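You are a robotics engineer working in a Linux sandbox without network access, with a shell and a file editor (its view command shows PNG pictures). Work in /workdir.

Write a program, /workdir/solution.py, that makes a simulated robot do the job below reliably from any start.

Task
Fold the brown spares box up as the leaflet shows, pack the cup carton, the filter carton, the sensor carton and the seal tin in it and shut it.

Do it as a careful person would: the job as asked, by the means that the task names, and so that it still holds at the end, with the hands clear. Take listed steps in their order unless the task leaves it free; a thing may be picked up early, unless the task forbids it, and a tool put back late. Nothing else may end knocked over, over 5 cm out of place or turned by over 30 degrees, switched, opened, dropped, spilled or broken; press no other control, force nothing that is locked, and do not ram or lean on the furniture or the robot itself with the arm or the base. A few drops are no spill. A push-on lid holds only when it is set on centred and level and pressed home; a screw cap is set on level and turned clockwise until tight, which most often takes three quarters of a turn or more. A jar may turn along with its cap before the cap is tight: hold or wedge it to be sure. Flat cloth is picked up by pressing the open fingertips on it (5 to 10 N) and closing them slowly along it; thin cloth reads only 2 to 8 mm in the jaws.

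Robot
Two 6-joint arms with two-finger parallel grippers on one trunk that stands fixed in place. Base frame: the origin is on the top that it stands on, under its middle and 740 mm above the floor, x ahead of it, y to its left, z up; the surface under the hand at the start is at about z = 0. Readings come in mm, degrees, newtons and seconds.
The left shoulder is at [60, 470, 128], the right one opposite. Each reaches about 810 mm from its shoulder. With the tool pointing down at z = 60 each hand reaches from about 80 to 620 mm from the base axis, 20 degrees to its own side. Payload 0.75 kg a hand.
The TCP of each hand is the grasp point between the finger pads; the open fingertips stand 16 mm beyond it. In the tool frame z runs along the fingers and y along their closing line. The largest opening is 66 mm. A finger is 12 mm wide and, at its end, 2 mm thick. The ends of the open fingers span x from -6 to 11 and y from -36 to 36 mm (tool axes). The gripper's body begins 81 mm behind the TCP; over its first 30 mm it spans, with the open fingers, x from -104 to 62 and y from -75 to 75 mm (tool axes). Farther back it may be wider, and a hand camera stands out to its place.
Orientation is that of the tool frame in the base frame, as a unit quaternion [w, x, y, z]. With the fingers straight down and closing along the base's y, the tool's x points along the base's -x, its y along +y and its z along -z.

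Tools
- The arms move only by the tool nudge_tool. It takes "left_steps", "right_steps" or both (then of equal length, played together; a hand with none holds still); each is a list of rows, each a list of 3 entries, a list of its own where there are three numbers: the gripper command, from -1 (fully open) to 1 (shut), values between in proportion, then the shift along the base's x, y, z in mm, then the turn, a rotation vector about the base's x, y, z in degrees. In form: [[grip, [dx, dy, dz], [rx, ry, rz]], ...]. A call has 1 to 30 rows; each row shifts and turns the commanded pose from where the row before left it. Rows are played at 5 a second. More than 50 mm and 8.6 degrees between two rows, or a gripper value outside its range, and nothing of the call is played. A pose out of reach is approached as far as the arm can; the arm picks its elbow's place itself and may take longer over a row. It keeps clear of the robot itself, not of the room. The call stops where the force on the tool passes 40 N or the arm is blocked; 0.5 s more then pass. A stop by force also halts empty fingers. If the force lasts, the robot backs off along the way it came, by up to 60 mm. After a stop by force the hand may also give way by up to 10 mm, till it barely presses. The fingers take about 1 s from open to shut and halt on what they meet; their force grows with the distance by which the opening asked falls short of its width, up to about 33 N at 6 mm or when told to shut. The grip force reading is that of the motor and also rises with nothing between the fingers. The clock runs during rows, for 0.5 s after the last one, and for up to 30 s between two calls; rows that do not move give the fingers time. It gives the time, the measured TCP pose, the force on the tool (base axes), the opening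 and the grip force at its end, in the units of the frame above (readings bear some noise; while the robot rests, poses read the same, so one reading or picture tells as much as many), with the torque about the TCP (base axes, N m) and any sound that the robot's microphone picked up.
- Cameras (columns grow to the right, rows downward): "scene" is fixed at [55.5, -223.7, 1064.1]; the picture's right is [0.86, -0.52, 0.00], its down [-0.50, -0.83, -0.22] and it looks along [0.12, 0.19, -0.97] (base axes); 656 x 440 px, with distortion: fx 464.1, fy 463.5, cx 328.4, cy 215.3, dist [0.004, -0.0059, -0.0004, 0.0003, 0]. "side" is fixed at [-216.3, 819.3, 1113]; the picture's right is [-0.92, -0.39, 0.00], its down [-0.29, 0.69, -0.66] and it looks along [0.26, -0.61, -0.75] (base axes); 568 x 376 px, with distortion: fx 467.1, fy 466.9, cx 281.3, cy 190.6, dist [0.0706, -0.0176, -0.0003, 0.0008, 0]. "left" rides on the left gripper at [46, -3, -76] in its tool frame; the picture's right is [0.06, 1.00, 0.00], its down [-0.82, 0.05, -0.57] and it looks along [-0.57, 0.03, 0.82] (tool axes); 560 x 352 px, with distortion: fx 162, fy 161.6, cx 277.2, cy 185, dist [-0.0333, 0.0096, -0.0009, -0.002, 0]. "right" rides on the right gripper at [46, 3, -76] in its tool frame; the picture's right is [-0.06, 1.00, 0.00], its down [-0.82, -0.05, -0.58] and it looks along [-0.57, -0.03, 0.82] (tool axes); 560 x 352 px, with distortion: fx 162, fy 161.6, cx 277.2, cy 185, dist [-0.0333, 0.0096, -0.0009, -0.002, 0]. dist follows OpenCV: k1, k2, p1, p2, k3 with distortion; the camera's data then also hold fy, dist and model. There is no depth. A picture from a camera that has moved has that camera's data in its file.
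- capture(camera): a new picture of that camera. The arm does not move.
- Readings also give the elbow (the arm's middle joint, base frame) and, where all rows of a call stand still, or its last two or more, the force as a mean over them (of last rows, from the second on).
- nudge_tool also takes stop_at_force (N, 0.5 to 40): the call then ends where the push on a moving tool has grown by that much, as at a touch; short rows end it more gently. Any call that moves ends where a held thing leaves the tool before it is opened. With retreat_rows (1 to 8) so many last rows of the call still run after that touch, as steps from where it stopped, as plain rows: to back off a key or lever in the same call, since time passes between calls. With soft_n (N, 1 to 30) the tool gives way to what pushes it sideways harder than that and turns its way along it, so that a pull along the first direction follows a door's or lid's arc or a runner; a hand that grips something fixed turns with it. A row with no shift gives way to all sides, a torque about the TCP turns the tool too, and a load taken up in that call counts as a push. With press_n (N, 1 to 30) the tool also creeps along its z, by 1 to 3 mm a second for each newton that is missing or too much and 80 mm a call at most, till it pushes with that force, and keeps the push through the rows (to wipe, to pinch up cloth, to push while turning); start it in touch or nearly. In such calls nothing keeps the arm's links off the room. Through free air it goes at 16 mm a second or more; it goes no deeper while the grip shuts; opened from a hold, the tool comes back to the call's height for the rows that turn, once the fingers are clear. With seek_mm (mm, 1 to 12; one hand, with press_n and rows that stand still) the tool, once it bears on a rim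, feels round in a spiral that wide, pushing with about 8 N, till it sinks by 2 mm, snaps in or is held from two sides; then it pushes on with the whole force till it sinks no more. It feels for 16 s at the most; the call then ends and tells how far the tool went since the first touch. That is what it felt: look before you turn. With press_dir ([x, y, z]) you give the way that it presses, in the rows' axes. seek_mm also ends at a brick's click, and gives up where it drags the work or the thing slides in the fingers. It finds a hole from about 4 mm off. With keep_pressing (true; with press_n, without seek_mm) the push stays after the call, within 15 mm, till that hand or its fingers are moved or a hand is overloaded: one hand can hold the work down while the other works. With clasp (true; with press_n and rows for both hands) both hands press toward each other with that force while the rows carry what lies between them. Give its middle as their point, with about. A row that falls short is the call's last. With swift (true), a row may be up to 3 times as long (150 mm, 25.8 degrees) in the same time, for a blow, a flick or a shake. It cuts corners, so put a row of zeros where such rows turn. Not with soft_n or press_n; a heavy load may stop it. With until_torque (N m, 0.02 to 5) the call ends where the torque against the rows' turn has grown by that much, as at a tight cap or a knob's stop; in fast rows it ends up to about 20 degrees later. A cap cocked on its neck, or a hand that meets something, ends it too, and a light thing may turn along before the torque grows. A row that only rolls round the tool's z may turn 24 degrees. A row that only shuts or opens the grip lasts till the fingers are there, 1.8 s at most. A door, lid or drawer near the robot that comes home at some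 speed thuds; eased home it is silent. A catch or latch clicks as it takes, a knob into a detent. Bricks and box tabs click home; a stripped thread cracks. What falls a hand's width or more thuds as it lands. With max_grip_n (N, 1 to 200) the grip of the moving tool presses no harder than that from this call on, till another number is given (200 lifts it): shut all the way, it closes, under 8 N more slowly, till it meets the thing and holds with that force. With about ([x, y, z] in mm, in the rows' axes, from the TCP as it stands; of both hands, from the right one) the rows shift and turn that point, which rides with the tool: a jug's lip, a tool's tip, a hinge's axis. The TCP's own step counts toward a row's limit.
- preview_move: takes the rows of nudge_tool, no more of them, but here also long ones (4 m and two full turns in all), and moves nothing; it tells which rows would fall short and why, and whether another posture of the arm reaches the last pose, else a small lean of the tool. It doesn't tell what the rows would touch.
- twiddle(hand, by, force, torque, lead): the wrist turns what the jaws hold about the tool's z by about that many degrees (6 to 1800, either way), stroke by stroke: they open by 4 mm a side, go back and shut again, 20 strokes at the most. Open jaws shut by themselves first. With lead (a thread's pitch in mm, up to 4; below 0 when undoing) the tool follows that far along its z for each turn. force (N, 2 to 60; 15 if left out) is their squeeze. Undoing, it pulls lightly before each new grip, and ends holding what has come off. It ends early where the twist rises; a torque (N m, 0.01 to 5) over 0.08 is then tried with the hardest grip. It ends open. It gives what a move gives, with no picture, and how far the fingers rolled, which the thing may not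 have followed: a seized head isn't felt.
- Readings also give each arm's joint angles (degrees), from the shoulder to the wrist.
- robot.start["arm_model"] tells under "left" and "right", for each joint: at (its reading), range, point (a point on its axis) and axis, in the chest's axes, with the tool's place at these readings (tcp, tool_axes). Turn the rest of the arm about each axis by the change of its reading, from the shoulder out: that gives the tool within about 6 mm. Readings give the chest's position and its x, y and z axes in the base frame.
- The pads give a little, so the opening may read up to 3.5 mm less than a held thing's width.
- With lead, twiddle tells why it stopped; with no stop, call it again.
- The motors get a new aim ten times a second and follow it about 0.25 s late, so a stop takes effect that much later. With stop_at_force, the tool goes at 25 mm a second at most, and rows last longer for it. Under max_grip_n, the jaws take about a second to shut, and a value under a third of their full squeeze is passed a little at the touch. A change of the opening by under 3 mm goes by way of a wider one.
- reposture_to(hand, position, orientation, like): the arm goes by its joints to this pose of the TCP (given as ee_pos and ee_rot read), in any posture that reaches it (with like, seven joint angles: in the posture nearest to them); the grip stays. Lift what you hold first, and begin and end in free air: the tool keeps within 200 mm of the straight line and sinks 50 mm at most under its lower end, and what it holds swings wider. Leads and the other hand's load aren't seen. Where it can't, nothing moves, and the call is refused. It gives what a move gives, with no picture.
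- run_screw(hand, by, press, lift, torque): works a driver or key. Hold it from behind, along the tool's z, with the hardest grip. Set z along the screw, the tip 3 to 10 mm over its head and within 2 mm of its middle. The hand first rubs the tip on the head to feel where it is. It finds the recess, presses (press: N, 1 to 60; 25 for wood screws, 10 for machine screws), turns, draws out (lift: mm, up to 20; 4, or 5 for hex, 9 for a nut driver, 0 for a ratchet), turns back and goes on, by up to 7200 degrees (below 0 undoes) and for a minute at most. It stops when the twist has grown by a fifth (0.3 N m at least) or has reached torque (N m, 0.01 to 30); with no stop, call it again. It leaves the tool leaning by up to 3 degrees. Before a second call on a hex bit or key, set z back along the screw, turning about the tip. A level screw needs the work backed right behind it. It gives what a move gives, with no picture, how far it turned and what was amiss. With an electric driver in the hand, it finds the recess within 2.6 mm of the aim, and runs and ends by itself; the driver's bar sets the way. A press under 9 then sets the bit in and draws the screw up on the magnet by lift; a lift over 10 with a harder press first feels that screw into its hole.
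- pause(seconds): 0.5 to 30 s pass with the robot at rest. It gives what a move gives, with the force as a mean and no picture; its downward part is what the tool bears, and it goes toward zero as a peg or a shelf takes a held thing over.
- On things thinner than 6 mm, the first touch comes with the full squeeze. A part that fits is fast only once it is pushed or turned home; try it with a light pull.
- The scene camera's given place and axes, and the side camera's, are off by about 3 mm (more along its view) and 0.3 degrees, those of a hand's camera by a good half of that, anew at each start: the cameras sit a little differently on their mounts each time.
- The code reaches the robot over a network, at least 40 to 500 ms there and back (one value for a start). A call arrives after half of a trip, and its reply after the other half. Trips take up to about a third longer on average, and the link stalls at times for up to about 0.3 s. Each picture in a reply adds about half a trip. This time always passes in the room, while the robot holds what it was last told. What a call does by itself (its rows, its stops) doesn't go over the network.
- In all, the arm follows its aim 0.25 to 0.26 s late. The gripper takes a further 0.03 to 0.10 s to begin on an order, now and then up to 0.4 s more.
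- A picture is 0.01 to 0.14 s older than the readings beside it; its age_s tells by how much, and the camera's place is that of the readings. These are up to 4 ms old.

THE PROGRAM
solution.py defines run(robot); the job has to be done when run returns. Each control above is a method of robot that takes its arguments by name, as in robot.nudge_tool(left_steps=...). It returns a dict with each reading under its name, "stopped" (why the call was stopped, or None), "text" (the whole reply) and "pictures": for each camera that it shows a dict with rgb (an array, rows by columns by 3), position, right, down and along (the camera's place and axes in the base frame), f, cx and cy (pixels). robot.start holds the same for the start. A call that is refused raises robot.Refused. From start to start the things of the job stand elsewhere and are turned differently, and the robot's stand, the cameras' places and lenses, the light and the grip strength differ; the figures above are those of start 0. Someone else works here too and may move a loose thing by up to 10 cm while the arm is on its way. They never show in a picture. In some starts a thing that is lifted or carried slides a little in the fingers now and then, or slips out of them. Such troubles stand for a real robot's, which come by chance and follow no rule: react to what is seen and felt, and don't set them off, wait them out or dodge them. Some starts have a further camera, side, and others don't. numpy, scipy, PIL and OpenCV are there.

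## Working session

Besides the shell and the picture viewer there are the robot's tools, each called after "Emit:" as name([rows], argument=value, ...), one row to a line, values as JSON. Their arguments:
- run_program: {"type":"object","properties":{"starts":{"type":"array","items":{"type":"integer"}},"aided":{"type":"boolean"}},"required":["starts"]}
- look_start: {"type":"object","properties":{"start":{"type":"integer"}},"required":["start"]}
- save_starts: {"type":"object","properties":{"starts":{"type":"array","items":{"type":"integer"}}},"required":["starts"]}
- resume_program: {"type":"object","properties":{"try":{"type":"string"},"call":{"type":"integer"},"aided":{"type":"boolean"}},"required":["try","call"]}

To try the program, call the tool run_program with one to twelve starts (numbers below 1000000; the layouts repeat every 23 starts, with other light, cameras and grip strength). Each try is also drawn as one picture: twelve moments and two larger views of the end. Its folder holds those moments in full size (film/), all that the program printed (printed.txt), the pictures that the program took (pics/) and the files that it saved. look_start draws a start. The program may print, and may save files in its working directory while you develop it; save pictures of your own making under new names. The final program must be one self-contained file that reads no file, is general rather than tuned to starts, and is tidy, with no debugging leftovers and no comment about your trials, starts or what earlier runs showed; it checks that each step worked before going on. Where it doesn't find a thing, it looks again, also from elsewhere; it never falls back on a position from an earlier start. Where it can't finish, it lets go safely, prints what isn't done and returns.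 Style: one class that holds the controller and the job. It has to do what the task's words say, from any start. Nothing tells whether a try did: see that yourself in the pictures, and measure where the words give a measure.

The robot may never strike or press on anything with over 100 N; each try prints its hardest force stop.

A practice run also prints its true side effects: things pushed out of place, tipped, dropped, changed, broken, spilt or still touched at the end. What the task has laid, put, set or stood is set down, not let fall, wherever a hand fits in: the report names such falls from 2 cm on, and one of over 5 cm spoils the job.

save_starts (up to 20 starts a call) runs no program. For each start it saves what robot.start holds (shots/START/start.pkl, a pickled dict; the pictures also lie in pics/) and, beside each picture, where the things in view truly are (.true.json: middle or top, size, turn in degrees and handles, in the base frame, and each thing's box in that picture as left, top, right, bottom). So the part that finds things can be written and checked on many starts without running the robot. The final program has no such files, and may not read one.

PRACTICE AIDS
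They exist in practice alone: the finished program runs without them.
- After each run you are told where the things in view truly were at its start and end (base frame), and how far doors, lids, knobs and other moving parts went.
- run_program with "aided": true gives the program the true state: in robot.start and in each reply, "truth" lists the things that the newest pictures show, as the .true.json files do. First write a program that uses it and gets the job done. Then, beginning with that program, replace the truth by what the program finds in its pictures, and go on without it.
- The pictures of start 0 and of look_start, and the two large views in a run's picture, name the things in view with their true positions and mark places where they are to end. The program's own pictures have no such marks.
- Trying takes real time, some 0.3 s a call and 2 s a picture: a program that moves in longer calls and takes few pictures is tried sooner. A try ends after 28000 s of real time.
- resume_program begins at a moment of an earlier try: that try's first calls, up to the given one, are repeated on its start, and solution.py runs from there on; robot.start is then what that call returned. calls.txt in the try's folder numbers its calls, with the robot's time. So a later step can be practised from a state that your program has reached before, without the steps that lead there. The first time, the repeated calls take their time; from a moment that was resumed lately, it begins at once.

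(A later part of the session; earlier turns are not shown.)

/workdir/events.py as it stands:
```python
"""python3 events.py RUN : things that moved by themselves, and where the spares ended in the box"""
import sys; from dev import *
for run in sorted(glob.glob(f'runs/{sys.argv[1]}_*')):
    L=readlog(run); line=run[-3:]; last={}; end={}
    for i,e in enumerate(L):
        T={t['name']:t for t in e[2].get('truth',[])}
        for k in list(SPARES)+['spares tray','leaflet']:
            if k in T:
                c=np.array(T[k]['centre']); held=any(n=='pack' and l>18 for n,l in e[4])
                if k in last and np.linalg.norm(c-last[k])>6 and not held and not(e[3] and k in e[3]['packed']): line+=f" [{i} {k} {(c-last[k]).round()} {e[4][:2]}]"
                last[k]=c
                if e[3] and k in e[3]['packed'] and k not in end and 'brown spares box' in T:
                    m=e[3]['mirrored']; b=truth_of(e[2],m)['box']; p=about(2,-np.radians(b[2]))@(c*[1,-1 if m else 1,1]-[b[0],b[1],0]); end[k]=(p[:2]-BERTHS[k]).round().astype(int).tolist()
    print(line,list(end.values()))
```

Emit:
run_program(starts=[102,114,122,123,124,125,126,127,128,129,130,131], aided=true)

```text
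start 102: the program ran to its end; ended at 1016 s after 495 calls; force stops 0; side effects: none; picture: runs/048_start102/film.png
truly, at the start (base frame, mm): brown spares box middle [216.0, 93.0, 2.0], turned 1.0 degrees; cup carton middle [227.0, -287.0, 15.0], turned 140.0 degrees; brown spares box inside top [216.0, 95.0, 3.0], turned 1.0 degrees; filter carton middle [164.0, -227.0, 14.0], turned 131.0 degrees; sensor carton middle [286.0, -226.0, 14.0], turned 133.0 degrees; seal tin middle [224.0, -165.0, 14.0], turned 136.0 degrees; leaflet middle [492.0, 107.0, 133.0], turned -85.0 degrees; brown spares box right front ear middle [338.0, -2.0, 2.0], turned to -0.0 degrees (shut 90.0, open 0.0); brown spares box right side middle [336.0, 96.0, 2.0], turned to 0.0 degrees (shut 90.0, open 0.0); brown spares box front wall middle [218.0, -3.0, 2.0], turned to -0.0 degrees (shut 90.0, open 0.0); brown spares box wall top middle [218.0, -30.0, 2.0], turned to -0.0 degrees (shut 90.0, open 0.0); brown spares box inner wall middle [219.0, -57.0, 2.0], turned to 0.0 degrees (shut 90.0, open 0.0); brown spares box right back ear middle [334.0, 191.0, 2.0], turned to 0.0 degrees (shut 90.0, open 0.0); brown spares box back wall middle [214.0, 189.0, 2.0], turned to -0.0 degrees (shut 90.0, open 0.0); spares tray middle [226.0, -226.0, 6.0], turned 136.0 degrees; brown spares box right lid wing middle [322.0, 285.0, 2.0], turned to 0.0 degrees (shut 90.0, open 0.0)
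truly, at the end (base frame, mm): brown spares box middle [198.0, 4.0, 2.0], turned 5.0 degrees; brown spares box inside top [197.0, 5.0, 3.0], turned 5.0 degrees; leaflet middle [492.0, 107.0, 133.0], turned -85.0 degrees; spares tray middle [226.0, -226.0, 6.0], turned 136.0 degrees; brown spares box right back ear middle [261.0, 78.0, 26.0], turned to 89.4 degrees (shut 90.0, open 0.0); brown spares box wall top middle [204.0, -65.0, 50.0], turned to 84.2 degrees (shut 90.0, open 0.0); brown spares box back wall middle [191.0, 76.0, 26.0], turned to 87.6 degrees (shut 90.0, open 0.0); brown spares box front wall middle [204.0, -68.0, 26.0], turned to 89.4 degrees (shut 90.0, open 0.0); brown spares box inner wall middle [204.0, -61.0, 27.0], turned to 94.9 degrees (shut 90.0, open 0.0); brown spares box right side middle [294.0, 13.0, 26.0], turned to 89.7 degrees (shut 90.0, open 0.0); brown spares box lid flap middle [203.0, -56.0, 24.0], turned to 84.8 degrees (shut 90.0, open 0.0)
truly, parts that move: brown spares box right front ear turns from 90 (shut) to 0 (open) degrees: -0 at the start, -18 to 137.3 on the way, 89.6 at the end; brown spares box right side turns from 90 (shut) to 0 (open) degrees: 0 at the start, 0 to 142.6 on the way, 89.7 at the end; brown spares box front wall turns from 90 (shut) to 0 (open) degrees: -0 at the start, -0.7 to 90.7 on the way, 89.4 at the end; brown spares box wall top turns from 90 (shut) to 0 (open) degrees: -0 at the start, -0 to 98.6 on the way, 84.2 at the end; brown spares box inner wall turns from 90 (shut) to 0 (open) degrees: 0 at the start, 0 to 109.1 on the way, 94.9 at the end; brown spares box right back ear turns from 90 (shut) to 0 (open) degrees: 0 at the start, -18 to 138.3 on the way, 89.4 at the end;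 brown spares box back wall turns from 90 (shut) to 0 (open) degrees: -0 at the start, -1.1 to 90.5 on the way, 87.6 at the end; brown spares box right lid wing turns from 90 (shut) to 0 (open) degrees: 0 at the start, -0.6 to 166.2 on the way, 99.2 at the end

start 114: the program ran to its end; ended at 1015 s after 513 calls; force stops 0; side effects: none; picture: runs/048_start114/film.png
truly, at the start (base frame, mm): brown spares box middle [174.0, 99.0, 2.0], turned -21.0 degrees; cup carton middle [139.0, -197.0, 15.0], turned 27.0 degrees; brown spares box inside top [175.0, 101.0, 3.0], turned -21.0 degrees; filter carton middle [219.0, -163.0, 14.0], turned 18.0 degrees; sensor carton middle [171.0, -276.0, 14.0], turned 20.0 degrees; seal tin middle [252.0, -243.0, 14.0], turned 23.0 degrees; brown spares box lid flap middle [271.0, 354.0, 2.0], turned to 0.0 degrees (shut 90.0, open 0.0); brown spares box right lid wing middle [344.0, 237.0, 2.0], turned to 0.0 degrees (shut 90.0, open 0.0); brown spares box lid middle [240.0, 273.0, 2.0], turned to 0.0 degrees (shut 90.0, open 0.0); spares tray middle [195.0, -220.0, 6.0], turned 23.0 degrees; brown spares box left lid wing middle [138.0, 315.0, 2.0], turned to 0.0 degrees (shut 90.0, open 0.0); leaflet middle [490.0, 124.0, 133.0], turned -85.0 degrees; brown spares box right back ear middle [320.0, 145.0, 2.0], turned to 0.0 degrees (shut 90.0, open 0.0); brown spares box back wall middle [208.0, 189.0, 2.0], turned to -0.0 degrees (shut 90.0, open 0.0); brown spares box left back ear middle [95.0, 231.0, 2.0], turned to 0.0 degrees (shut 90.0, open 0.0)
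truly, at the end (base frame, mm): brown spares box middle [195.0, -9.0, 2.0], turned 2.0 degrees; brown spares box inside top [195.0, -7.0, 3.0], turned 2.0 degrees; leaflet middle [490.0, 124.0, 133.0], turned -85.0 degrees; spares tray middle [195.0, -219.0, 6.0], turned 22.0 degrees; brown spares box right back ear middle [262.0, 62.0, 26.0], turned to 89.4 degrees (shut 90.0, open 0.0); brown spares box wall top middle [197.0, -77.0, 50.0], turned to 84.0 degrees (shut 90.0, open 0.0); brown spares box front wall middle [197.0, -81.0, 26.0], turned to 89.4 degrees (shut 90.0, open 0.0); brown spares box inner wall middle [197.0, -74.0, 27.0], turned to 95.1 degrees (shut 90.0, open 0.0); brown spares box lid flap middle [197.0, -69.0, 29.0], turned to 86.7 degrees (shut 90.0, open 0.0); brown spares box back wall middle [192.0, 64.0, 26.0], turned to 87.4 degrees (shut 90.0, open 0.0)
truly, parts that move: brown spares box lid flap turns from 90 (shut) to 0 (open) degrees: 0 at the start, -23.8 to 126.4 on the way, 86.7 at the end; brown spares box right lid wing turns from 90 (shut) to 0 (open) degrees: 0 at the start, 0 to 165.9 on the way, 96.8 at the end; brown spares box lid turns from 90 (shut) to 0 (open) degrees: 0 at the start, -0.2 to 92.9 on the way, 92.9 at the end; brown spares box left lid wing turns from 90 (shut) to 0 (open) degrees: 0 at the start, 0 to 166.6 on the way, 97.6 at the end; brown spares box right back ear turns from 90 (shut) to 0 (open) degrees: 0 at the start, -19.8 to 138 on the way, 89.4 at the end; brown spares box back wall turns from 90 (shut) to 0 (open) degrees: -0 at the start, -1.6 to 90.6 on the way, 87.4 at the end; brown spares box left back ear turns from 90 (shut) to 0 (open) degrees: 0 at the start, -17.6 to 138.8 on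 the way, 89.5 at the end; brown spares box right side turns from 90 (shut) to 0 (open) degrees: 0 at the start, 0 to 143.2 on the way, 89.6 at the end

start 122: the program ran to its end; ended at 1131 s after 505 calls; force stops 0; side effects: none; picture: runs/048_start122/film.png
truly, at the start (base frame, mm): brown spares box middle [187.0, -119.0, 2.0], turned -151.0 degrees; cup carton middle [55.0, 317.0, 15.0], turned -24.0 degrees; brown spares box inside top [187.0, -121.0, 3.0], turned -151.0 degrees; filter carton middle [133.0, 277.0, 14.0], turned -33.0 degrees; sensor carton middle [15.0, 242.0, 14.0], turned -31.0 degrees; seal tin middle [91.0, 200.0, 14.0], turned -28.0 degrees; brown spares box left front ear middle [245.0, 24.0, 2.0], turned to -0.0 degrees (shut 90.0, open 0.0); brown spares box left side middle [292.0, -61.0, 2.0], turned to 0.0 degrees (shut 90.0, open 0.0); brown spares box front wall middle [140.0, -35.0, 2.0], turned to -0.0 degrees (shut 90.0, open 0.0); brown spares box left back ear middle [338.0, -144.0, 2.0], turned to 0.0 degrees (shut 90.0, open 0.0); brown spares box wall top middle [127.0, -11.0, 2.0], turned to -0.0 degrees (shut 90.0, open 0.0); brown spares box inner wall middle [114.0, 12.0, 2.0], turned to -0.0 degrees (shut 90.0, open 0.0); brown spares box back wall middle [233.0, -203.0, 2.0], turned to -0.0 degrees (shut 90.0, open 0.0); brown spares box left lid wing middle [374.0, -232.0, 2.0], turned to 0.0 degrees (shut 90.0, open 0.0); brown spares box right front ear middle [34.0, -92.0, 2.0], turned to -0.0 degrees (shut 90.0, open 0.0); brown spares box right side middle [81.0, -178.0, 2.0], turned to 0.0 degrees (shut 90.0, open 0.0)
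truly, at the end (base frame, mm): brown spares box back wall middle [183.0, -84.0, 26.0], turned to 87.4 degrees (shut 90.0, open 0.0); brown spares box left lid wing middle [274.0, -16.0, 31.0], turned to 93.7 degrees (shut 90.0, open 0.0); spares tray middle [74.0, 259.0, 6.0], turned -28.0 degrees; brown spares box wall top middle [184.0, 57.0, 50.0], turned to 80.8 degrees (shut 90.0, open 0.0); brown spares box left side middle [280.0, -12.0, 26.0], turned to 89.8 degrees (shut 90.0, open 0.0)
truly, parts that move: brown spares box left front ear turns from 90 (shut) to 0 (open) degrees: -0 at the start, -12.5 to 138.1 on the way, 89.6 at the end; brown spares box left side turns from 90 (shut) to 0 (open) degrees: 0 at the start, 0 to 140.4 on the way, 89.8 at the end; brown spares box front wall turns from 90 (shut) to 0 (open) degrees: -0 at the start, -1 to 90.8 on the way, 89.5 at the end; brown spares box left back ear turns from 90 (shut) to 0 (open) degrees: 0 at the start, -12.5 to 138.8 on the way, 89.4 at the end; brown spares box wall top turns from 90 (shut) to 0 (open) degrees: -0 at the start, -0.6 to 98.5 on the way, 80.8 at the end; brown spares box inner wall turns from 90 (shut) to 0 (open) degrees: -0 at the start, -0.5 to 108.3 on the way, 98.3 at the end; brown spares box back wall turns from 90 (shut) to 0 (open) degrees: -0 at the start, -1.1 to 90.5 on the way, 87.4 at the end; brown spares box left lid wing turns from 90 (shut) to 0 (open) degrees: 0 at the start, 0 to 162.5 on the way, 93.7 at the end

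start 123: the program ran to its end; ended at 1098 s after 546 calls; force stops 0; side effects: none; picture: runs/048_start123/film.png
truly, at the start (base frame, mm): brown spares box middle [224.0, 94.0, 2.0], turned -9.0 degrees; cup carton middle [165.0, -276.0, 15.0], turned 93.0 degrees; brown spares box inside top [224.0, 95.0, 3.0], turned -9.0 degrees; filter carton middle [165.0, -189.0, 14.0], turned 84.0 degrees; sensor carton middle [250.0, -276.0, 14.0], turned 86.0 degrees; seal tin middle [252.0, -189.0, 14.0], turned 89.0 degrees; brown spares box right front ear middle [328.0, -22.0, 2.0], turned to -0.0 degrees (shut 90.0, open 0.0); brown spares box front wall middle [209.0, -1.0, 2.0], turned to -0.0 degrees (shut 90.0, open 0.0); brown spares box right side middle [343.0, 75.0, 2.0], turned to 0.0 degrees (shut 90.0, open 0.0); brown spares box wall top middle [205.0, -28.0, 2.0], turned to -0.0 degrees (shut 90.0, open 0.0); brown spares box inner wall middle [201.0, -55.0, 2.0], turned to 0.0 degrees (shut 90.0, open 0.0); leaflet middle [488.0, 87.0, 133.0], turned -91.0 degrees; spares tray middle [209.0, -233.0, 6.0], turned 89.0 degrees; brown spares box right back ear middle [358.0, 169.0, 2.0], turned to 0.0 degrees (shut 90.0, open 0.0); brown spares box back wall middle [239.0, 188.0, 2.0], turned to -0.0 degrees (shut 90.0, open 0.0); brown spares box left front ear middle [90.0, 16.0, 2.0], turned to -0.0 degrees (shut 90.0, open 0.0)
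truly, at the end (base frame, mm): brown spares box middle [190.0, -30.0, 2.0], turned 4.0 degrees; brown spares box inside top [190.0, -28.0, 3.0], turned 4.0 degrees; leaflet middle [488.0, 87.0, 133.0], turned -91.0 degrees; spares tray middle [209.0, -233.0, 6.0], turned 89.0 degrees; brown spares box wall top middle [195.0, -98.0, 50.0], turned to 82.0 degrees (shut 90.0, open 0.0); brown spares box front wall middle [195.0, -102.0, 26.0], turned to 89.4 degrees (shut 90.0, open 0.0); brown spares box inner wall middle [194.0, -94.0, 27.0], turned to 97.1 degrees (shut 90.0, open 0.0); brown spares box lid flap middle [194.0, -90.0, 30.0], turned to 87.0 degrees (shut 90.0, open 0.0); brown spares box right back ear middle [255.0, 43.0, 26.0], turned to 89.4 degrees (shut 90.0, open 0.0); brown spares box right side middle [287.0, -24.0, 26.0], turned to 89.8 degrees (shut 90.0, open 0.0); brown spares box right lid wing middle [280.0, -20.0, 31.0], turned to 97.2 degrees (shut 90.0, open 0.0)
truly, parts that move: brown spares box right front ear turns from 90 (shut) to 0 (open) degrees: -0 at the start, -16.2 to 135.9 on the way, 89.6 at the end; brown spares box front wall turns from 90 (shut) to 0 (open) degrees: -0 at the start, -0.9 to 90.7 on the way, 89.4 at the end; brown spares box right side turns from 90 (shut) to 0 (open) degrees: 0 at the start, 0 to 142 on the way, 89.8 at the end; brown spares box wall top turns from 90 (shut) to 0 (open) degrees: -0 at the start, -0.1 to 98.5 on the way, 82 at the end; brown spares box inner wall turns from 90 (shut) to 0 (open) degrees: 0 at the start, 0 to 109 on the way, 97.1 at the end; brown spares box right back ear turns from 90 (shut) to 0 (open) degrees: 0 at the start, -16.2 to 137.8 on the way, 89.4 at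 the end; brown spares box back wall turns from 90 (shut) to 0 (open) degrees: -0 at the start, -1.1 to 90.6 on the way, 87.4 at the end; brown spares box left front ear turns from 90 (shut) to 0 (open) degrees: -0 at the start, -19.3 to 137 on the way, 89.8 at the end

start 124: the program ran to its end; ended at 1087 s after 552 calls; force stops 0; side effects: none; picture: runs/048_start124/film.png
truly, at the start (base frame, mm): brown spares box middle [186.0, 85.0, 2.0], turned 11.0 degrees; cup carton middle [195.0, -299.0, 15.0], turned 110.0 degrees; brown spares box inside top [186.0, 87.0, 3.0], turned 11.0 degrees; filter carton middle [170.0, -216.0, 14.0], turned 101.0 degrees; sensor carton middle [276.0, -276.0, 14.0], turned 103.0 degrees; seal tin middle [253.0, -192.0, 14.0], turned 106.0 degrees; brown spares box right lid wing middle [258.0, 292.0, 2.0], turned to 0.0 degrees (shut 90.0, open 0.0); brown spares box lid flap middle [134.0, 353.0, 2.0], turned to 0.0 degrees (shut 90.0, open 0.0); brown spares box right back ear middle [286.0, 202.0, 2.0], turned to 0.0 degrees (shut 90.0, open 0.0); spares tray middle [224.0, -246.0, 6.0], turned 106.0 degrees; leaflet middle [470.0, 126.0, 133.0], turned -74.0 degrees; brown spares box lid middle [150.0, 268.0, 2.0], turned to 0.0 degrees (shut 90.0, open 0.0); brown spares box back wall middle [168.0, 179.0, 2.0], turned to -0.0 degrees (shut 90.0, open 0.0); brown spares box right side middle [305.0, 109.0, 2.0], turned to 0.0 degrees (shut 90.0, open 0.0)
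truly, at the end (base frame, mm): brown spares box middle [190.0, 1.0, 2.0], turned 4.0 degrees; brown spares box inside top [190.0, 2.0, 3.0], turned 4.0 degrees; leaflet middle [470.0, 126.0, 133.0], turned -74.0 degrees; spares tray middle [224.0, -246.0, 6.0], turned 106.0 degrees; brown spares box right back ear middle [255.0, 74.0, 26.0], turned to 89.4 degrees (shut 90.0, open 0.0); brown spares box wall top middle [195.0, -68.0, 50.0], turned to 80.2 degrees (shut 90.0, open 0.0); brown spares box back wall middle [185.0, 73.0, 26.0], turned to 87.4 degrees (shut 90.0, open 0.0); brown spares box front wall middle [195.0, -71.0, 26.0], turned to 89.5 degrees (shut 90.0, open 0.0); brown spares box right lid wing middle [280.0, 11.0, 31.0], turned to 97.4 degrees (shut 90.0, open 0.0); brown spares box inner wall middle [195.0, -64.0, 27.0], turned to 98.9 degrees (shut 90.0, open 0.0)
truly, parts that move: brown spares box right lid wing turns from 90 (shut) to 0 (open) degrees: 0 at the start, -0.5 to 163.6 on the way, 97.4 at the end; brown spares box lid flap turns from 90 (shut) to 0 (open) degrees: 0 at the start, -26.9 to 123.8 on the way, 86.4 at the end; brown spares box right back ear turns from 90 (shut) to 0 (open) degrees: 0 at the start, -17.6 to 137.6 on the way, 89.4 at the end; brown spares box lid turns from 90 (shut) to 0 (open) degrees: 0 at the start, -0.2 to 93.7 on the way, 93.3 at the end; brown spares box back wall turns from 90 (shut) to 0 (open) degrees: -0 at the start, -1.1 to 90.5 on the way, 87.4 at the end; brown spares box right side turns from 90 (shut) to 0 (open) degrees: 0 at the start, 0 to 142.5 on the way, 89.9 at the end; brown spares box inner wall turns from 90 (shut) to 0 (open) degrees: 0 at the start, 0 to 107.8 on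 the way, 98.9 at the end; brown spares box left back ear turns from 90 (shut) to 0 (open) degrees: 0 at the start, -19.2 to 138.3 on the way, 89.4 at the end

start 125: the program ran to its end; ended at 958 s after 494 calls; force stops 0; side effects: none; picture: runs/048_start125/film.png
truly, at the start (base frame, mm): brown spares box middle [216.0, 93.0, 2.0], turned 1.0 degrees; cup carton middle [227.0, -287.0, 15.0], turned 140.0 degrees; brown spares box inside top [216.0, 95.0, 3.0], turned 1.0 degrees; filter carton middle [164.0, -227.0, 14.0], turned 131.0 degrees; sensor carton middle [286.0, -226.0, 14.0], turned 133.0 degrees; seal tin middle [224.0, -165.0, 14.0], turned 136.0 degrees; brown spares box right lid wing middle [322.0, 285.0, 2.0], turned to 0.0 degrees (shut 90.0, open 0.0); brown spares box lid flap middle [210.0, 365.0, 2.0], turned to 0.0 degrees (shut 90.0, open 0.0); brown spares box lid middle [212.0, 279.0, 2.0], turned to 0.0 degrees (shut 90.0, open 0.0); spares tray middle [226.0, -226.0, 6.0], turned 136.0 degrees; brown spares box right back ear middle [334.0, 191.0, 2.0], turned to 0.0 degrees (shut 90.0, open 0.0); brown spares box back wall middle [214.0, 189.0, 2.0], turned to -0.0 degrees (shut 90.0, open 0.0); leaflet middle [492.0, 107.0, 133.0], turned -85.0 degrees; brown spares box left lid wing middle [101.0, 280.0, 2.0], turned to 0.0 degrees (shut 90.0, open 0.0); brown spares box inner wall middle [219.0, -57.0, 2.0], turned to 0.0 degrees (shut 90.0, open 0.0); brown spares box wall top middle [218.0, -30.0, 2.0], turned to -0.0 degrees (shut 90.0, open 0.0)
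truly, at the end (base frame, mm): brown spares box middle [192.0, -13.0, 2.0], turned 2.0 degrees; brown spares box inside top [192.0, -11.0, 3.0], turned 2.0 degrees; leaflet middle [492.0, 107.0, 133.0], turned -85.0 degrees; spares tray middle [226.0, -226.0, 6.0], turned 136.0 degrees; brown spares box wall top middle [194.0, -81.0, 50.0], turned to 81.4 degrees (shut 90.0, open 0.0); brown spares box right back ear middle [259.0, 58.0, 26.0], turned to 89.4 degrees (shut 90.0, open 0.0); brown spares box front wall middle [195.0, -84.0, 26.0], turned to 89.5 degrees (shut 90.0, open 0.0); brown spares box inner wall middle [194.0, -77.0, 27.0], turned to 97.7 degrees (shut 90.0, open 0.0); brown spares box lid flap middle [194.0, -73.0, 26.0], turned to 85.4 degrees (shut 90.0, open 0.0); brown spares box back wall middle [189.0, 60.0, 26.0], turned to 87.5 degrees (shut 90.0, open 0.0); brown spares box right side middle [288.0, -9.0, 26.0], turned to 89.7 degrees (shut 90.0, open 0.0); brown spares box right lid wing middle [281.0, -5.0, 29.0], turned to 97.4 degrees (shut 90.0, open 0.0)
truly, parts that move: brown spares box right lid wing turns from 90 (shut) to 0 (open) degrees: 0 at the start, -0.4 to 172 on the way, 97.4 at the end; brown spares box lid flap turns from 90 (shut) to 0 (open) degrees: 0 at the start, -27.5 to 128.3 on the way, 85.4 at the end; brown spares box lid turns from 90 (shut) to 0 (open) degrees: 0 at the start, -0.2 to 94.3 on the way, 94.3 at the end; brown spares box right back ear turns from 90 (shut) to 0 (open) degrees: 0 at the start, -21.2 to 138.2 on the way, 89.4 at the end; brown spares box back wall turns from 90 (shut) to 0 (open) degrees: -0 at the start, -1.4 to 90.6 on the way, 87.5 at the end; brown spares box left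 lid wing turns from 90 (shut) to 0 (open) degrees: 0 at the start, -0.1 to 168.1 on the way, 96.3 at the end; brown spares box inner wall turns from 90 (shut) to 0 (open) degrees: 0 at the start, 0 to 108.7 on the way, 97.7 at the end; brown spares box wall top turns from 90 (shut) to 0 (open) degrees: -0 at the start, -0 to 98.6 on the way, 81.4 at the end

start 126: the program ran to its end; ended at 1086 s after 541 calls; force stops 0; side effects: none; picture: runs/048_start126/film.png
truly, at the start (base frame, mm): brown spares box middle [196.0, 145.0, 2.0], turned -2.0 degrees; cup carton middle [72.0, -310.0, 15.0], turned 122.0 degrees; brown spares box inside top [196.0, 146.0, 3.0], turned -2.0 degrees; filter carton middle [29.0, -234.0, 14.0], turned 113.0 degrees; sensor carton middle [146.0, -270.0, 14.0], turned 115.0 degrees; seal tin middle [106.0, -193.0, 14.0], turned 118.0 degrees; brown spares box right lid wing middle [312.0, 331.0, 2.0], turned to 0.0 degrees (shut 90.0, open 0.0); brown spares box lid flap middle [204.0, 417.0, 2.0], turned to 0.0 degrees (shut 90.0, open 0.0); spares tray middle [89.0, -252.0, 6.0], turned 118.0 degrees; brown spares box lid middle [201.0, 331.0, 2.0], turned to 0.0 degrees (shut 90.0, open 0.0); brown spares box right back ear middle [319.0, 236.0, 2.0], turned to 0.0 degrees (shut 90.0, open 0.0); brown spares box back wall middle [199.0, 240.0, 2.0], turned to -0.0 degrees (shut 90.0, open 0.0); leaflet middle [469.0, 114.0, 133.0], turned -85.0 degrees; brown spares box left lid wing middle [91.0, 337.0, 2.0], turned to 0.0 degrees (shut 90.0, open 0.0); brown spares box right side middle [316.0, 141.0, 2.0], turned to 0.0 degrees (shut 90.0, open 0.0)
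truly, at the end (base frame, mm): brown spares box middle [190.0, 2.0, 2.0], turned 5.0 degrees; brown spares box inside top [190.0, 3.0, 3.0], turned 5.0 degrees; leaflet middle [469.0, 114.0, 133.0], turned -85.0 degrees; brown spares box wall top middle [196.0, -67.0, 50.0], turned to 84.9 degrees (shut 90.0, open 0.0); spares tray middle [97.0, -248.0, 6.0], turned 119.0 degrees; brown spares box back wall middle [184.0, 74.0, 26.0], turned to 87.4 degrees (shut 90.0, open 0.0); brown spares box right lid wing middle [279.0, 14.0, 31.0], turned to 96.7 degrees (shut 90.0, open 0.0); brown spares box front wall middle [196.0, -70.0, 26.0], turned to 89.4 degrees (shut 90.0, open 0.0); brown spares box right side middle [286.0, 10.0, 26.0], turned to 90.6 degrees (shut 90.0, open 0.0)
truly, parts that move: brown spares box right lid wing turns from 90 (shut) to 0 (open) degrees: 0 at the start, -0.1 to 166.4 on the way, 96.7 at the end; brown spares box lid flap turns from 90 (shut) to 0 (open) degrees: 0 at the start, -21.9 to 125 on the way, 86.9 at the end; brown spares box lid turns from 90 (shut) to 0 (open) degrees: 0 at the start, -0.2 to 92.7 on the way, 92.7 at the end; brown spares box right back ear turns from 90 (shut) to 0 (open) degrees: 0 at the start, -18.4 to 138.4 on the way, 90 at the end; brown spares box back wall turns from 90 (shut) to 0 (open) degrees: -0 at the start, -1.1 to 90.6 on the way, 87.4 at the end; brown spares box left lid wing turns from 90 (shut) to 0 (open) degrees: 0 at the start, 0 to 166 on the way, 98.4 at the end; brown spares box right side turns from 90 (shut) to 0 (open) degrees: 0 at the start, -0.1 to 142.7 on the way, 90.6 at the end; brown spares box right front ear turns from 90 (shut) to 0 (open) degrees: -0 at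 the start, -18.4 to 138.5 on the way, 89.6 at the end

start 127: the program ran to its end; ended at 1067 s after 514 calls; force stops 0; side effects: none; picture: runs/048_start127/film.png
truly, at the start (base frame, mm): brown spares box middle [201.0, 98.0, 2.0], turned -9.0 degrees; cup carton middle [191.0, -346.0, 15.0], turned 114.0 degrees; brown spares box inside top [201.0, 100.0, 3.0], turned -9.0 degrees; filter carton middle [161.0, -265.0, 14.0], turned 105.0 degrees; sensor carton middle [271.0, -317.0, 14.0], turned 107.0 degrees; seal tin middle [242.0, -235.0, 14.0], turned 110.0 degrees; brown spares box right front ear middle [305.0, -16.0, 2.0], turned to -0.0 degrees (shut 90.0, open 0.0); brown spares box right side middle [320.0, 80.0, 2.0], turned to 0.0 degrees (shut 90.0, open 0.0); brown spares box front wall middle [186.0, 3.0, 2.0], turned to -0.0 degrees (shut 90.0, open 0.0); brown spares box wall top middle [182.0, -24.0, 2.0], turned to -0.0 degrees (shut 90.0, open 0.0); brown spares box inner wall middle [178.0, -50.0, 2.0], turned to 0.0 degrees (shut 90.0, open 0.0); spares tray middle [217.0, -291.0, 6.0], turned 110.0 degrees; leaflet middle [477.0, 147.0, 133.0], turned -98.0 degrees; brown spares box right back ear middle [334.0, 174.0, 2.0], turned to 0.0 degrees (shut 90.0, open 0.0); brown spares box back wall middle [215.0, 193.0, 2.0], turned to -0.0 degrees (shut 90.0, open 0.0); brown spares box left front ear middle [67.0, 20.0, 2.0], turned to -0.0 degrees (shut 90.0, open 0.0)
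truly, at the end (base frame, mm): brown spares box middle [185.0, 6.0, 2.0], turned 3.0 degrees; brown spares box inside top [185.0, 8.0, 3.0], turned 3.0 degrees; leaflet middle [477.0, 147.0, 133.0], turned -98.0 degrees; spares tray middle [217.0, -291.0, 6.0], turned 110.0 degrees; brown spares box right back ear middle [251.0, 78.0, 26.0], turned to 89.4 degrees (shut 90.0, open 0.0); brown spares box wall top middle [188.0, -62.0, 50.0], turned to 80.7 degrees (shut 90.0, open 0.0); brown spares box back wall middle [181.0, 79.0, 26.0], turned to 87.4 degrees (shut 90.0, open 0.0); brown spares box right lid wing middle [274.0, 15.0, 31.0], turned to 98.8 degrees (shut 90.0, open 0.0); brown spares box right side middle [281.0, 11.0, 26.0], turned to 89.5 degrees (shut 90.0, open 0.0); brown spares box front wall middle [188.0, -65.0, 26.0], turned to 89.5 degrees (shut 90.0, open 0.0)
truly, parts that move: brown spares box right front ear turns from 90 (shut) to 0 (open) degrees: -0 at the start, -18.9 to 137.4 on the way, 89.9 at the end; brown spares box right side turns from 90 (shut) to 0 (open) degrees: 0 at the start, -0.2 to 142.9 on the way, 89.5 at the end; brown spares box front wall turns from 90 (shut) to 0 (open) degrees: -0 at the start, -0 to 90.7 on the way, 89.5 at the end; brown spares box wall top turns from 90 (shut) to 0 (open) degrees: -0 at the start, -0.1 to 98.5 on the way, 80.7 at the end; brown spares box inner wall turns from 90 (shut) to 0 (open) degrees: 0 at the start, 0 to 108.9 on the way, 98.4 at the end; brown spares box right back ear turns from 90 (shut) to 0 (open) degrees: 0 at the start, -18.9 to 136.7 on the way, 89.4 at the end; brown spares box back wall turns from 90 (shut) to 0 (open) degrees: -0 at the start, -1.2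 to 90.5 on the way, 87.4 at the end; brown spares box left front ear turns from 90 (shut) to 0 (open) degrees: -0 at the start, -18.3 to 134.9 on the way, 89.6 at the end

start 128: the program ran to its end; ended at 1090 s after 520 calls; force stops 0; side effects: none; picture: runs/048_start128/film.png
truly, at the start (base frame, mm): brown spares box middle [168.0, 62.0, 2.0], turned 8.0 degrees; cup carton middle [159.0, -270.0, 15.0], turned 87.0 degrees; brown spares box inside top [168.0, 64.0, 3.0], turned 8.0 degrees; filter carton middle [169.0, -183.0, 14.0], turned 78.0 degrees; sensor carton middle [244.0, -280.0, 14.0], turned 80.0 degrees; seal tin middle [255.0, -194.0, 14.0], turned 83.0 degrees; brown spares box right front ear middle [301.0, -17.0, 2.0], turned to -0.0 degrees (shut 90.0, open 0.0); brown spares box right side middle [287.0, 79.0, 2.0], turned to 0.0 degrees (shut 90.0, open 0.0); brown spares box front wall middle [182.0, -33.0, 2.0], turned to -0.0 degrees (shut 90.0, open 0.0); brown spares box wall top middle [186.0, -60.0, 2.0], turned to -0.0 degrees (shut 90.0, open 0.0); brown spares box inner wall middle [190.0, -87.0, 2.0], turned to 0.0 degrees (shut 90.0, open 0.0); leaflet middle [483.0, 123.0, 133.0], turned -105.0 degrees; brown spares box right back ear middle [273.0, 174.0, 2.0], turned to 0.0 degrees (shut 90.0, open 0.0); brown spares box back wall middle [154.0, 157.0, 2.0], turned to -0.0 degrees (shut 90.0, open 0.0); brown spares box left front ear middle [63.0, -52.0, 2.0], turned to -0.0 degrees (shut 90.0, open 0.0); spares tray middle [207.0, -232.0, 6.0], turned 83.0 degrees
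truly, at the end (base frame, mm): brown spares box middle [192.0, 0.0, 2.0], turned 4.0 degrees; brown spares box inside top [192.0, 2.0, 3.0], turned 4.0 degrees; leaflet middle [483.0, 123.0, 133.0], turned -105.0 degrees; spares tray middle [216.0, -233.0, 6.0], turned 84.0 degrees; brown spares box right back ear middle [257.0, 73.0, 26.0], turned to 89.4 degrees (shut 90.0, open 0.0); brown spares box wall top middle [196.0, -68.0, 50.0], turned to 80.6 degrees (shut 90.0, open 0.0); brown spares box back wall middle [187.0, 73.0, 26.0], turned to 87.4 degrees (shut 90.0, open 0.0); brown spares box front wall middle [197.0, -71.0, 26.0], turned to 89.5 degrees (shut 90.0, open 0.0); brown spares box right lid wing middle [283.0, 10.0, 32.0], turned to 92.7 degrees (shut 90.0, open 0.0); brown spares box inner wall middle [196.0, -64.0, 27.0], turned to 98.4 degrees (shut 90.0, open 0.0); brown spares box lid flap middle [196.0, -60.0, 30.0], turned to 87.2 degrees (shut 90.0, open 0.0); brown spares box right side middle [288.0, 7.0, 26.0], turned to 89.7 degrees (shut 90.0, open 0.0)
truly, parts that move: brown spares box right front ear turns from 90 (shut) to 0 (open) degrees: -0 at the start, -16.8 to 137.4 on the way, 89.9 at the end; brown spares box right side turns from 90 (shut) to 0 (open) degrees: 0 at the start, -0.1 to 142.1 on the way, 89.7 at the end; brown spares box front wall turns from 90 (shut) to 0 (open) degrees: -0 at the start, -0 to 90.8 on the way, 89.5 at the end; brown spares box wall top turns from 90 (shut) to 0 (open) degrees: -0 at the start, -0.2 to 98.8 on the way, 80.6 at the end; brown spares box inner wall turns from 90 (shut) to 0 (open) degrees: 0 at the start, 0 to 109.2 on the way, 98.4 at the end; brown spares box right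 back ear turns from 90 (shut) to 0 (open) degrees: 0 at the start, -16.8 to 137 on the way, 89.4 at the end; brown spares box back wall turns from 90 (shut) to 0 (open) degrees: -0 at the start, -1.1 to 91.3 on the way, 87.4 at the end; brown spares box left front ear turns from 90 (shut) to 0 (open) degrees: -0 at the start, -24 to 137.6 on the way, 89.9 at the end

start 129: the program ran to its end; ended at 1132 s after 503 calls; force stops 0; side effects: none; picture: runs/048_start129/film.png
truly, at the start (base frame, mm): brown spares box middle [185.0, 80.0, 2.0], turned -10.0 degrees; cup carton middle [184.0, -250.0, 15.0], turned -166.0 degrees; brown spares box inside top [185.0, 82.0, 3.0], turned -10.0 degrees; filter carton middle [98.0, -265.0, 14.0], turned -175.0 degrees; sensor carton middle [169.0, -166.0, 14.0], turned -173.0 degrees; seal tin middle [83.0, -180.0, 14.0], turned -170.0 degrees; brown spares box right front ear middle [286.0, -37.0, 2.0], turned to -0.0 degrees (shut 90.0, open 0.0); brown spares box right side middle [304.0, 59.0, 2.0], turned to 0.0 degrees (shut 90.0, open 0.0); brown spares box front wall middle [168.0, -14.0, 2.0], turned to -0.0 degrees (shut 90.0, open 0.0); brown spares box wall top middle [163.0, -41.0, 2.0], turned to -0.0 degrees (shut 90.0, open 0.0); brown spares box inner wall middle [158.0, -67.0, 2.0], turned to 0.0 degrees (shut 90.0, open 0.0); brown spares box right back ear middle [321.0, 152.0, 2.0], turned to 0.0 degrees (shut 90.0, open 0.0); leaflet middle [491.0, 154.0, 133.0], turned -75.0 degrees; brown spares box back wall middle [202.0, 174.0, 2.0], turned to -0.0 degrees (shut 90.0, open 0.0); brown spares box left front ear middle [49.0, 6.0, 2.0], turned to -0.0 degrees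 (shut 90.0, open 0.0); brown spares box left side middle [66.0, 102.0, 2.0], turned to 0.0 degrees (shut 90.0, open 0.0)
truly, at the end (base frame, mm): brown spares box middle [189.0, -11.0, 2.0], turned 5.0 degrees; brown spares box inside top [189.0, -9.0, 3.0], turned 5.0 degrees; leaflet middle [491.0, 154.0, 133.0], turned -75.0 degrees; spares tray middle [134.0, -215.0, 6.0], turned -170.0 degrees; brown spares box right back ear middle [253.0, 63.0, 25.0], turned to 89.4 degrees (shut 90.0, open 0.0); brown spares box wall top middle [195.0, -79.0, 50.0], turned to 81.0 degrees (shut 90.0, open 0.0); brown spares box front wall middle [195.0, -82.0, 26.0], turned to 89.5 degrees (shut 90.0, open 0.0); brown spares box inner wall middle [195.0, -75.0, 27.0], turned to 98.0 degrees (shut 90.0, open 0.0); brown spares box lid flap middle [194.0, -71.0, 28.0], turned to 86.2 degrees (shut 90.0, open 0.0); brown spares box back wall middle [183.0, 62.0, 26.0], turned to 87.5 degrees (shut 90.0, open 0.0)
truly, parts that move: brown spares box right front ear turns from 90 (shut) to 0 (open) degrees: -0 at the start, -18.9 to 137.1 on the way, 89.6 at the end; brown spares box right side turns from 90 (shut) to 0 (open) degrees: 0 at the start, 0 to 142.8 on the way, 90.1 at the end; brown spares box front wall turns from 90 (shut) to 0 (open) degrees: -0 at the start, -0 to 90.7 on the way, 89.5 at the end; brown spares box wall top turns from 90 (shut) to 0 (open) degrees: -0 at the start, -0.1 to 98.5 on the way, 81 at the end; brown spares box inner wall turns from 90 (shut) to 0 (open) degrees: 0 at the start, 0 to 109.3 on the way, 98 at the end; brown spares box right back ear turns from 90 (shut) to 0 (open) degrees: 0 at the start, -18.9 to 137.7 on the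 way, 89.4 at the end; brown spares box back wall turns from 90 (shut) to 0 (open) degrees: -0 at the start, -1.1 to 90.6 on the way, 87.5 at the end; brown spares box left front ear turns from 90 (shut) to 0 (open) degrees: -0 at the start, -21.6 to 136.7 on the way, 89.9 at the end

start 130: the program ran to its end; ended at 1110 s after 534 calls; force stops 0; side effects: none; picture: runs/048_start130/film.png
truly, at the start (base frame, mm): brown spares box middle [172.0, -143.0, 2.0], turned 146.0 degrees; cup carton middle [268.0, 191.0, 15.0], turned -168.0 degrees; brown spares box inside top [171.0, -145.0, 3.0], turned 146.0 degrees; filter carton middle [182.0, 178.0, 14.0], turned -177.0 degrees; sensor carton middle [256.0, 275.0, 14.0], turned -175.0 degrees; seal tin middle [170.0, 264.0, 14.0], turned -172.0 degrees; brown spares box left front ear middle [326.0, -131.0, 2.0], turned to -0.0 degrees (shut 90.0, open 0.0); brown spares box inner wall middle [257.0, -20.0, 2.0], turned to 0.0 degrees (shut 90.0, open 0.0); brown spares box wall top middle [241.0, -42.0, 2.0], turned to -0.0 degrees (shut 90.0, open 0.0); brown spares box front wall middle [226.0, -64.0, 2.0], turned to -0.0 degrees (shut 90.0, open 0.0); brown spares box left side middle [271.0, -212.0, 2.0], turned to 0.0 degrees (shut 90.0, open 0.0); brown spares box right front ear middle [127.0, 5.0, 2.0], turned to -0.0 degrees (shut 90.0, open 0.0); spares tray middle [219.0, 228.0, 6.0], turned -172.0 degrees; brown spares box left back ear middle [217.0, -290.0, 2.0], turned to 0.0 degrees (shut 90.0, open 0.0); brown spares box right side middle [72.0, -75.0, 2.0], turned to 0.0 degrees (shut 90.0, open 0.0); brown spares box back wall middle [118.0, -222.0, 2.0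], turned to -0.0 degrees (shut 90.0, open 0.0)
truly, at the end (base frame, mm): brown spares box inside top [199.0, -1.0, 3.0], turned 177.0 degrees; spares tray middle [216.0, 235.0, 6.0], turned -172.0 degrees; brown spares box wall top middle [204.0, 69.0, 50.0], turned to 84.6 degrees (shut 90.0, open 0.0); brown spares box front wall middle [204.0, 72.0, 26.0], turned to 89.4 degrees (shut 90.0, open 0.0); brown spares box back wall middle [195.0, -72.0, 26.0], turned to 87.4 degrees (shut 90.0, open 0.0); brown spares box inner wall middle [203.0, 65.0, 27.0], turned to 94.5 degrees (shut 90.0, open 0.0); brown spares box lid flap middle [203.0, 60.0, 28.0], turned to 86.4 degrees (shut 90.0, open 0.0); brown spares box left lid wing middle [289.0, -9.0, 31.0], turned to 95.1 degrees (shut 90.0, open 0.0)
truly, parts that move: brown spares box left front ear turns from 90 (shut) to 0 (open) degrees: -0 at the start, -16.6 to 137.8 on the way, 89.6 at the end; brown spares box inner wall turns from 90 (shut) to 0 (open) degrees: 0 at the start, 0 to 109.3 on the way, 94.5 at the end; brown spares box wall top turns from 90 (shut) to 0 (open) degrees: -0 at the start, -0.1 to 98.6 on the way, 84.6 at the end; brown spares box front wall turns from 90 (shut) to 0 (open) degrees: -0 at the start, -0 to 90.8 on the way, 89.4 at the end; brown spares box left side turns from 90 (shut) to 0 (open) degrees: 0 at the start, -0.1 to 142 on the way, 90.5 at the end; brown spares box right front ear turns from 90 (shut) to 0 (open) degrees: -0 at the start, -23.1 to 137.6 on the way, 89.6 at the end; brown spares box left back ear turns from 90 (shut) to 0 (open) degrees: 0 at the start, -16.6 to 138.2 on the way, 89.4 at the end; brown spares box right side turns from 90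 (shut) to 0 (open) degrees: 0 at the start, -0.1 to 144.6 on the way, 89.7 at the end

start 131: the program ran to its end; ended at 1117 s after 525 calls; force stops 0; side effects: none; picture: runs/048_start131/film.png
truly, at the start (base frame, mm): brown spares box middle [210.0, 67.0, 2.0], turned 4.0 degrees; cup carton middle [157.0, -241.0, 15.0], turned 29.0 degrees; brown spares box inside top [210.0, 69.0, 3.0], turned 4.0 degrees; filter carton middle [235.0, -203.0, 14.0], turned 20.0 degrees; sensor carton middle [193.0, -318.0, 14.0], turned 22.0 degrees; seal tin middle [272.0, -282.0, 14.0], turned 25.0 degrees; spares tray middle [214.0, -262.0, 6.0], turned 25.0 degrees; brown spares box right lid wing middle [306.0, 263.0, 2.0], turned to 0.0 degrees (shut 90.0, open 0.0); brown spares box lid flap middle [190.0, 338.0, 2.0], turned to 0.0 degrees (shut 90.0, open 0.0); brown spares box lid middle [197.0, 253.0, 2.0], turned to 0.0 degrees (shut 90.0, open 0.0); brown spares box right back ear middle [323.0, 170.0, 2.0], turned to 0.0 degrees (shut 90.0, open 0.0); brown spares box inner wall middle [221.0, -83.0, 2.0], turned to 0.0 degrees (shut 90.0, open 0.0)
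truly, at the end (base frame, mm): brown spares box middle [189.0, 10.0, 2.0], turned 3.0 degrees; brown spares box inside top [189.0, 12.0, 3.0], turned 3.0 degrees; spares tray middle [214.0, -262.0, 6.0], turned 25.0 degrees; leaflet middle [492.0, 79.0, 133.0], turned -90.0 degrees; brown spares box right back ear middle [256.0, 82.0, 26.0], turned to 89.4 degrees (shut 90.0, open 0.0); brown spares box wall top middle [193.0, -58.0, 50.0], turned to 85.6 degrees (shut 90.0, open 0.0); brown spares box back wall middle [186.0, 83.0, 26.0], turned to 87.6 degrees (shut 90.0, open 0.0); brown spares box front wall middle [193.0, -62.0, 26.0], turned to 89.4 degrees (shut 90.0, open 0.0); brown spares box right lid wing middle [279.0, 19.0, 28.0], turned to 96.1 degrees (shut 90.0, open 0.0); brown spares box right side middle [286.0, 15.0, 26.0], turned to 89.7 degrees (shut 90.0, open 0.0); brown spares box inner wall middle [192.0, -54.0, 26.0], turned to 93.5 degrees (shut 90.0, open 0.0)
truly, parts that move: brown spares box right lid wing turns from 90 (shut) to 0 (open) degrees: 0 at the start, 0 to 165.1 on the way, 96.1 at the end; brown spares box lid flap turns from 90 (shut) to 0 (open) degrees: 0 at the start, -21.2 to 130.2 on the way, 84.8 at the end; brown spares box lid turns from 90 (shut) to 0 (open) degrees: 0 at the start, -0.2 to 94.9 on the way, 94.9 at the end; brown spares box right back ear turns from 90 (shut) to 0 (open) degrees: 0 at the start, -17 to 138.4 on the way, 89.4 at the end; brown spares box inner wall turns from 90 (shut) to 0 (open) degrees: 0 at the start, 0 to 108 on the way, 93.5 at the end; brown spares box right front ear turns from 90 (shut) to 0 (open) degrees: -0 at the start, -17 to 137.8 on the way, 89.6 at the end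; brown spares box back wall turns from 90 (shut) to 0 (open) degrees: -0 at the start, -1.2 to 90.6 on the way, 87.6 at the end; brown spares box right side turns from 90 (shut) to 0 (open) degrees: 0 at the start, 0 to 142.2 on the way, 89.7 at the end
```

```bash
cd /workdir; for d in runs/048_*; do echo == $d; grep "TROUBLE\|CRASH\|STOP.*force" $d/out.txt | cut -c1-130; cat $d/printed.txt | head -3; done; python3 events.py 048 | cut -c1-200
```

```text
== runs/048_start102
== runs/048_start114
== runs/048_start122
== runs/048_start123
[434] TROUBLE the right hand does not hold the filter carton
== runs/048_start124
== runs/048_start125
== runs/048_start126
== runs/048_start127
== runs/048_start128
== runs/048_start129
== runs/048_start130
== runs/048_start131
[469] TROUBLE the seal tin does not lie in its place
102 [[2, -4], [0, -3], [-2, -1], [0, -1]]
114 [[0, -7], [-1, -6], [3, 1], [-1, -7]]
122 [[3, -5], [10, -1], [2, -3], [4, -6]]
123 [[-5, -5], [1, -5], [-6, -1], [-2, -2]]
124 [[-4, -4], [-2, -4], [0, 0], [-4, 0]]
125 [[-1, -5], [1, -4], [2, -1], [-3, 5]]
126 [[2, -5], [1, -3], [0, -2], [0, -5]]
127 [411 filter carton [ 10. -46.   0.] [('pack', 11), ('travel', 35)]] [412 filter carton [  5. -19.   0.] [('pack', 13), ('spot_spare', 3)]] [[-9, 0], [-2, -8], [-6, 0], [-4, -3]]
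128 [[-2, -4], [-2, -4], [-1, 1], [-1, 2]]
129 [[-3, 4], [15, -1], [3, 0], [-1, 4]]
130 [[1, -3], [0, -1], [-1, 0], [2, -7]]
131 [[-6, -1], [-7, -5], [-8, -3], [-8, 1]]
```

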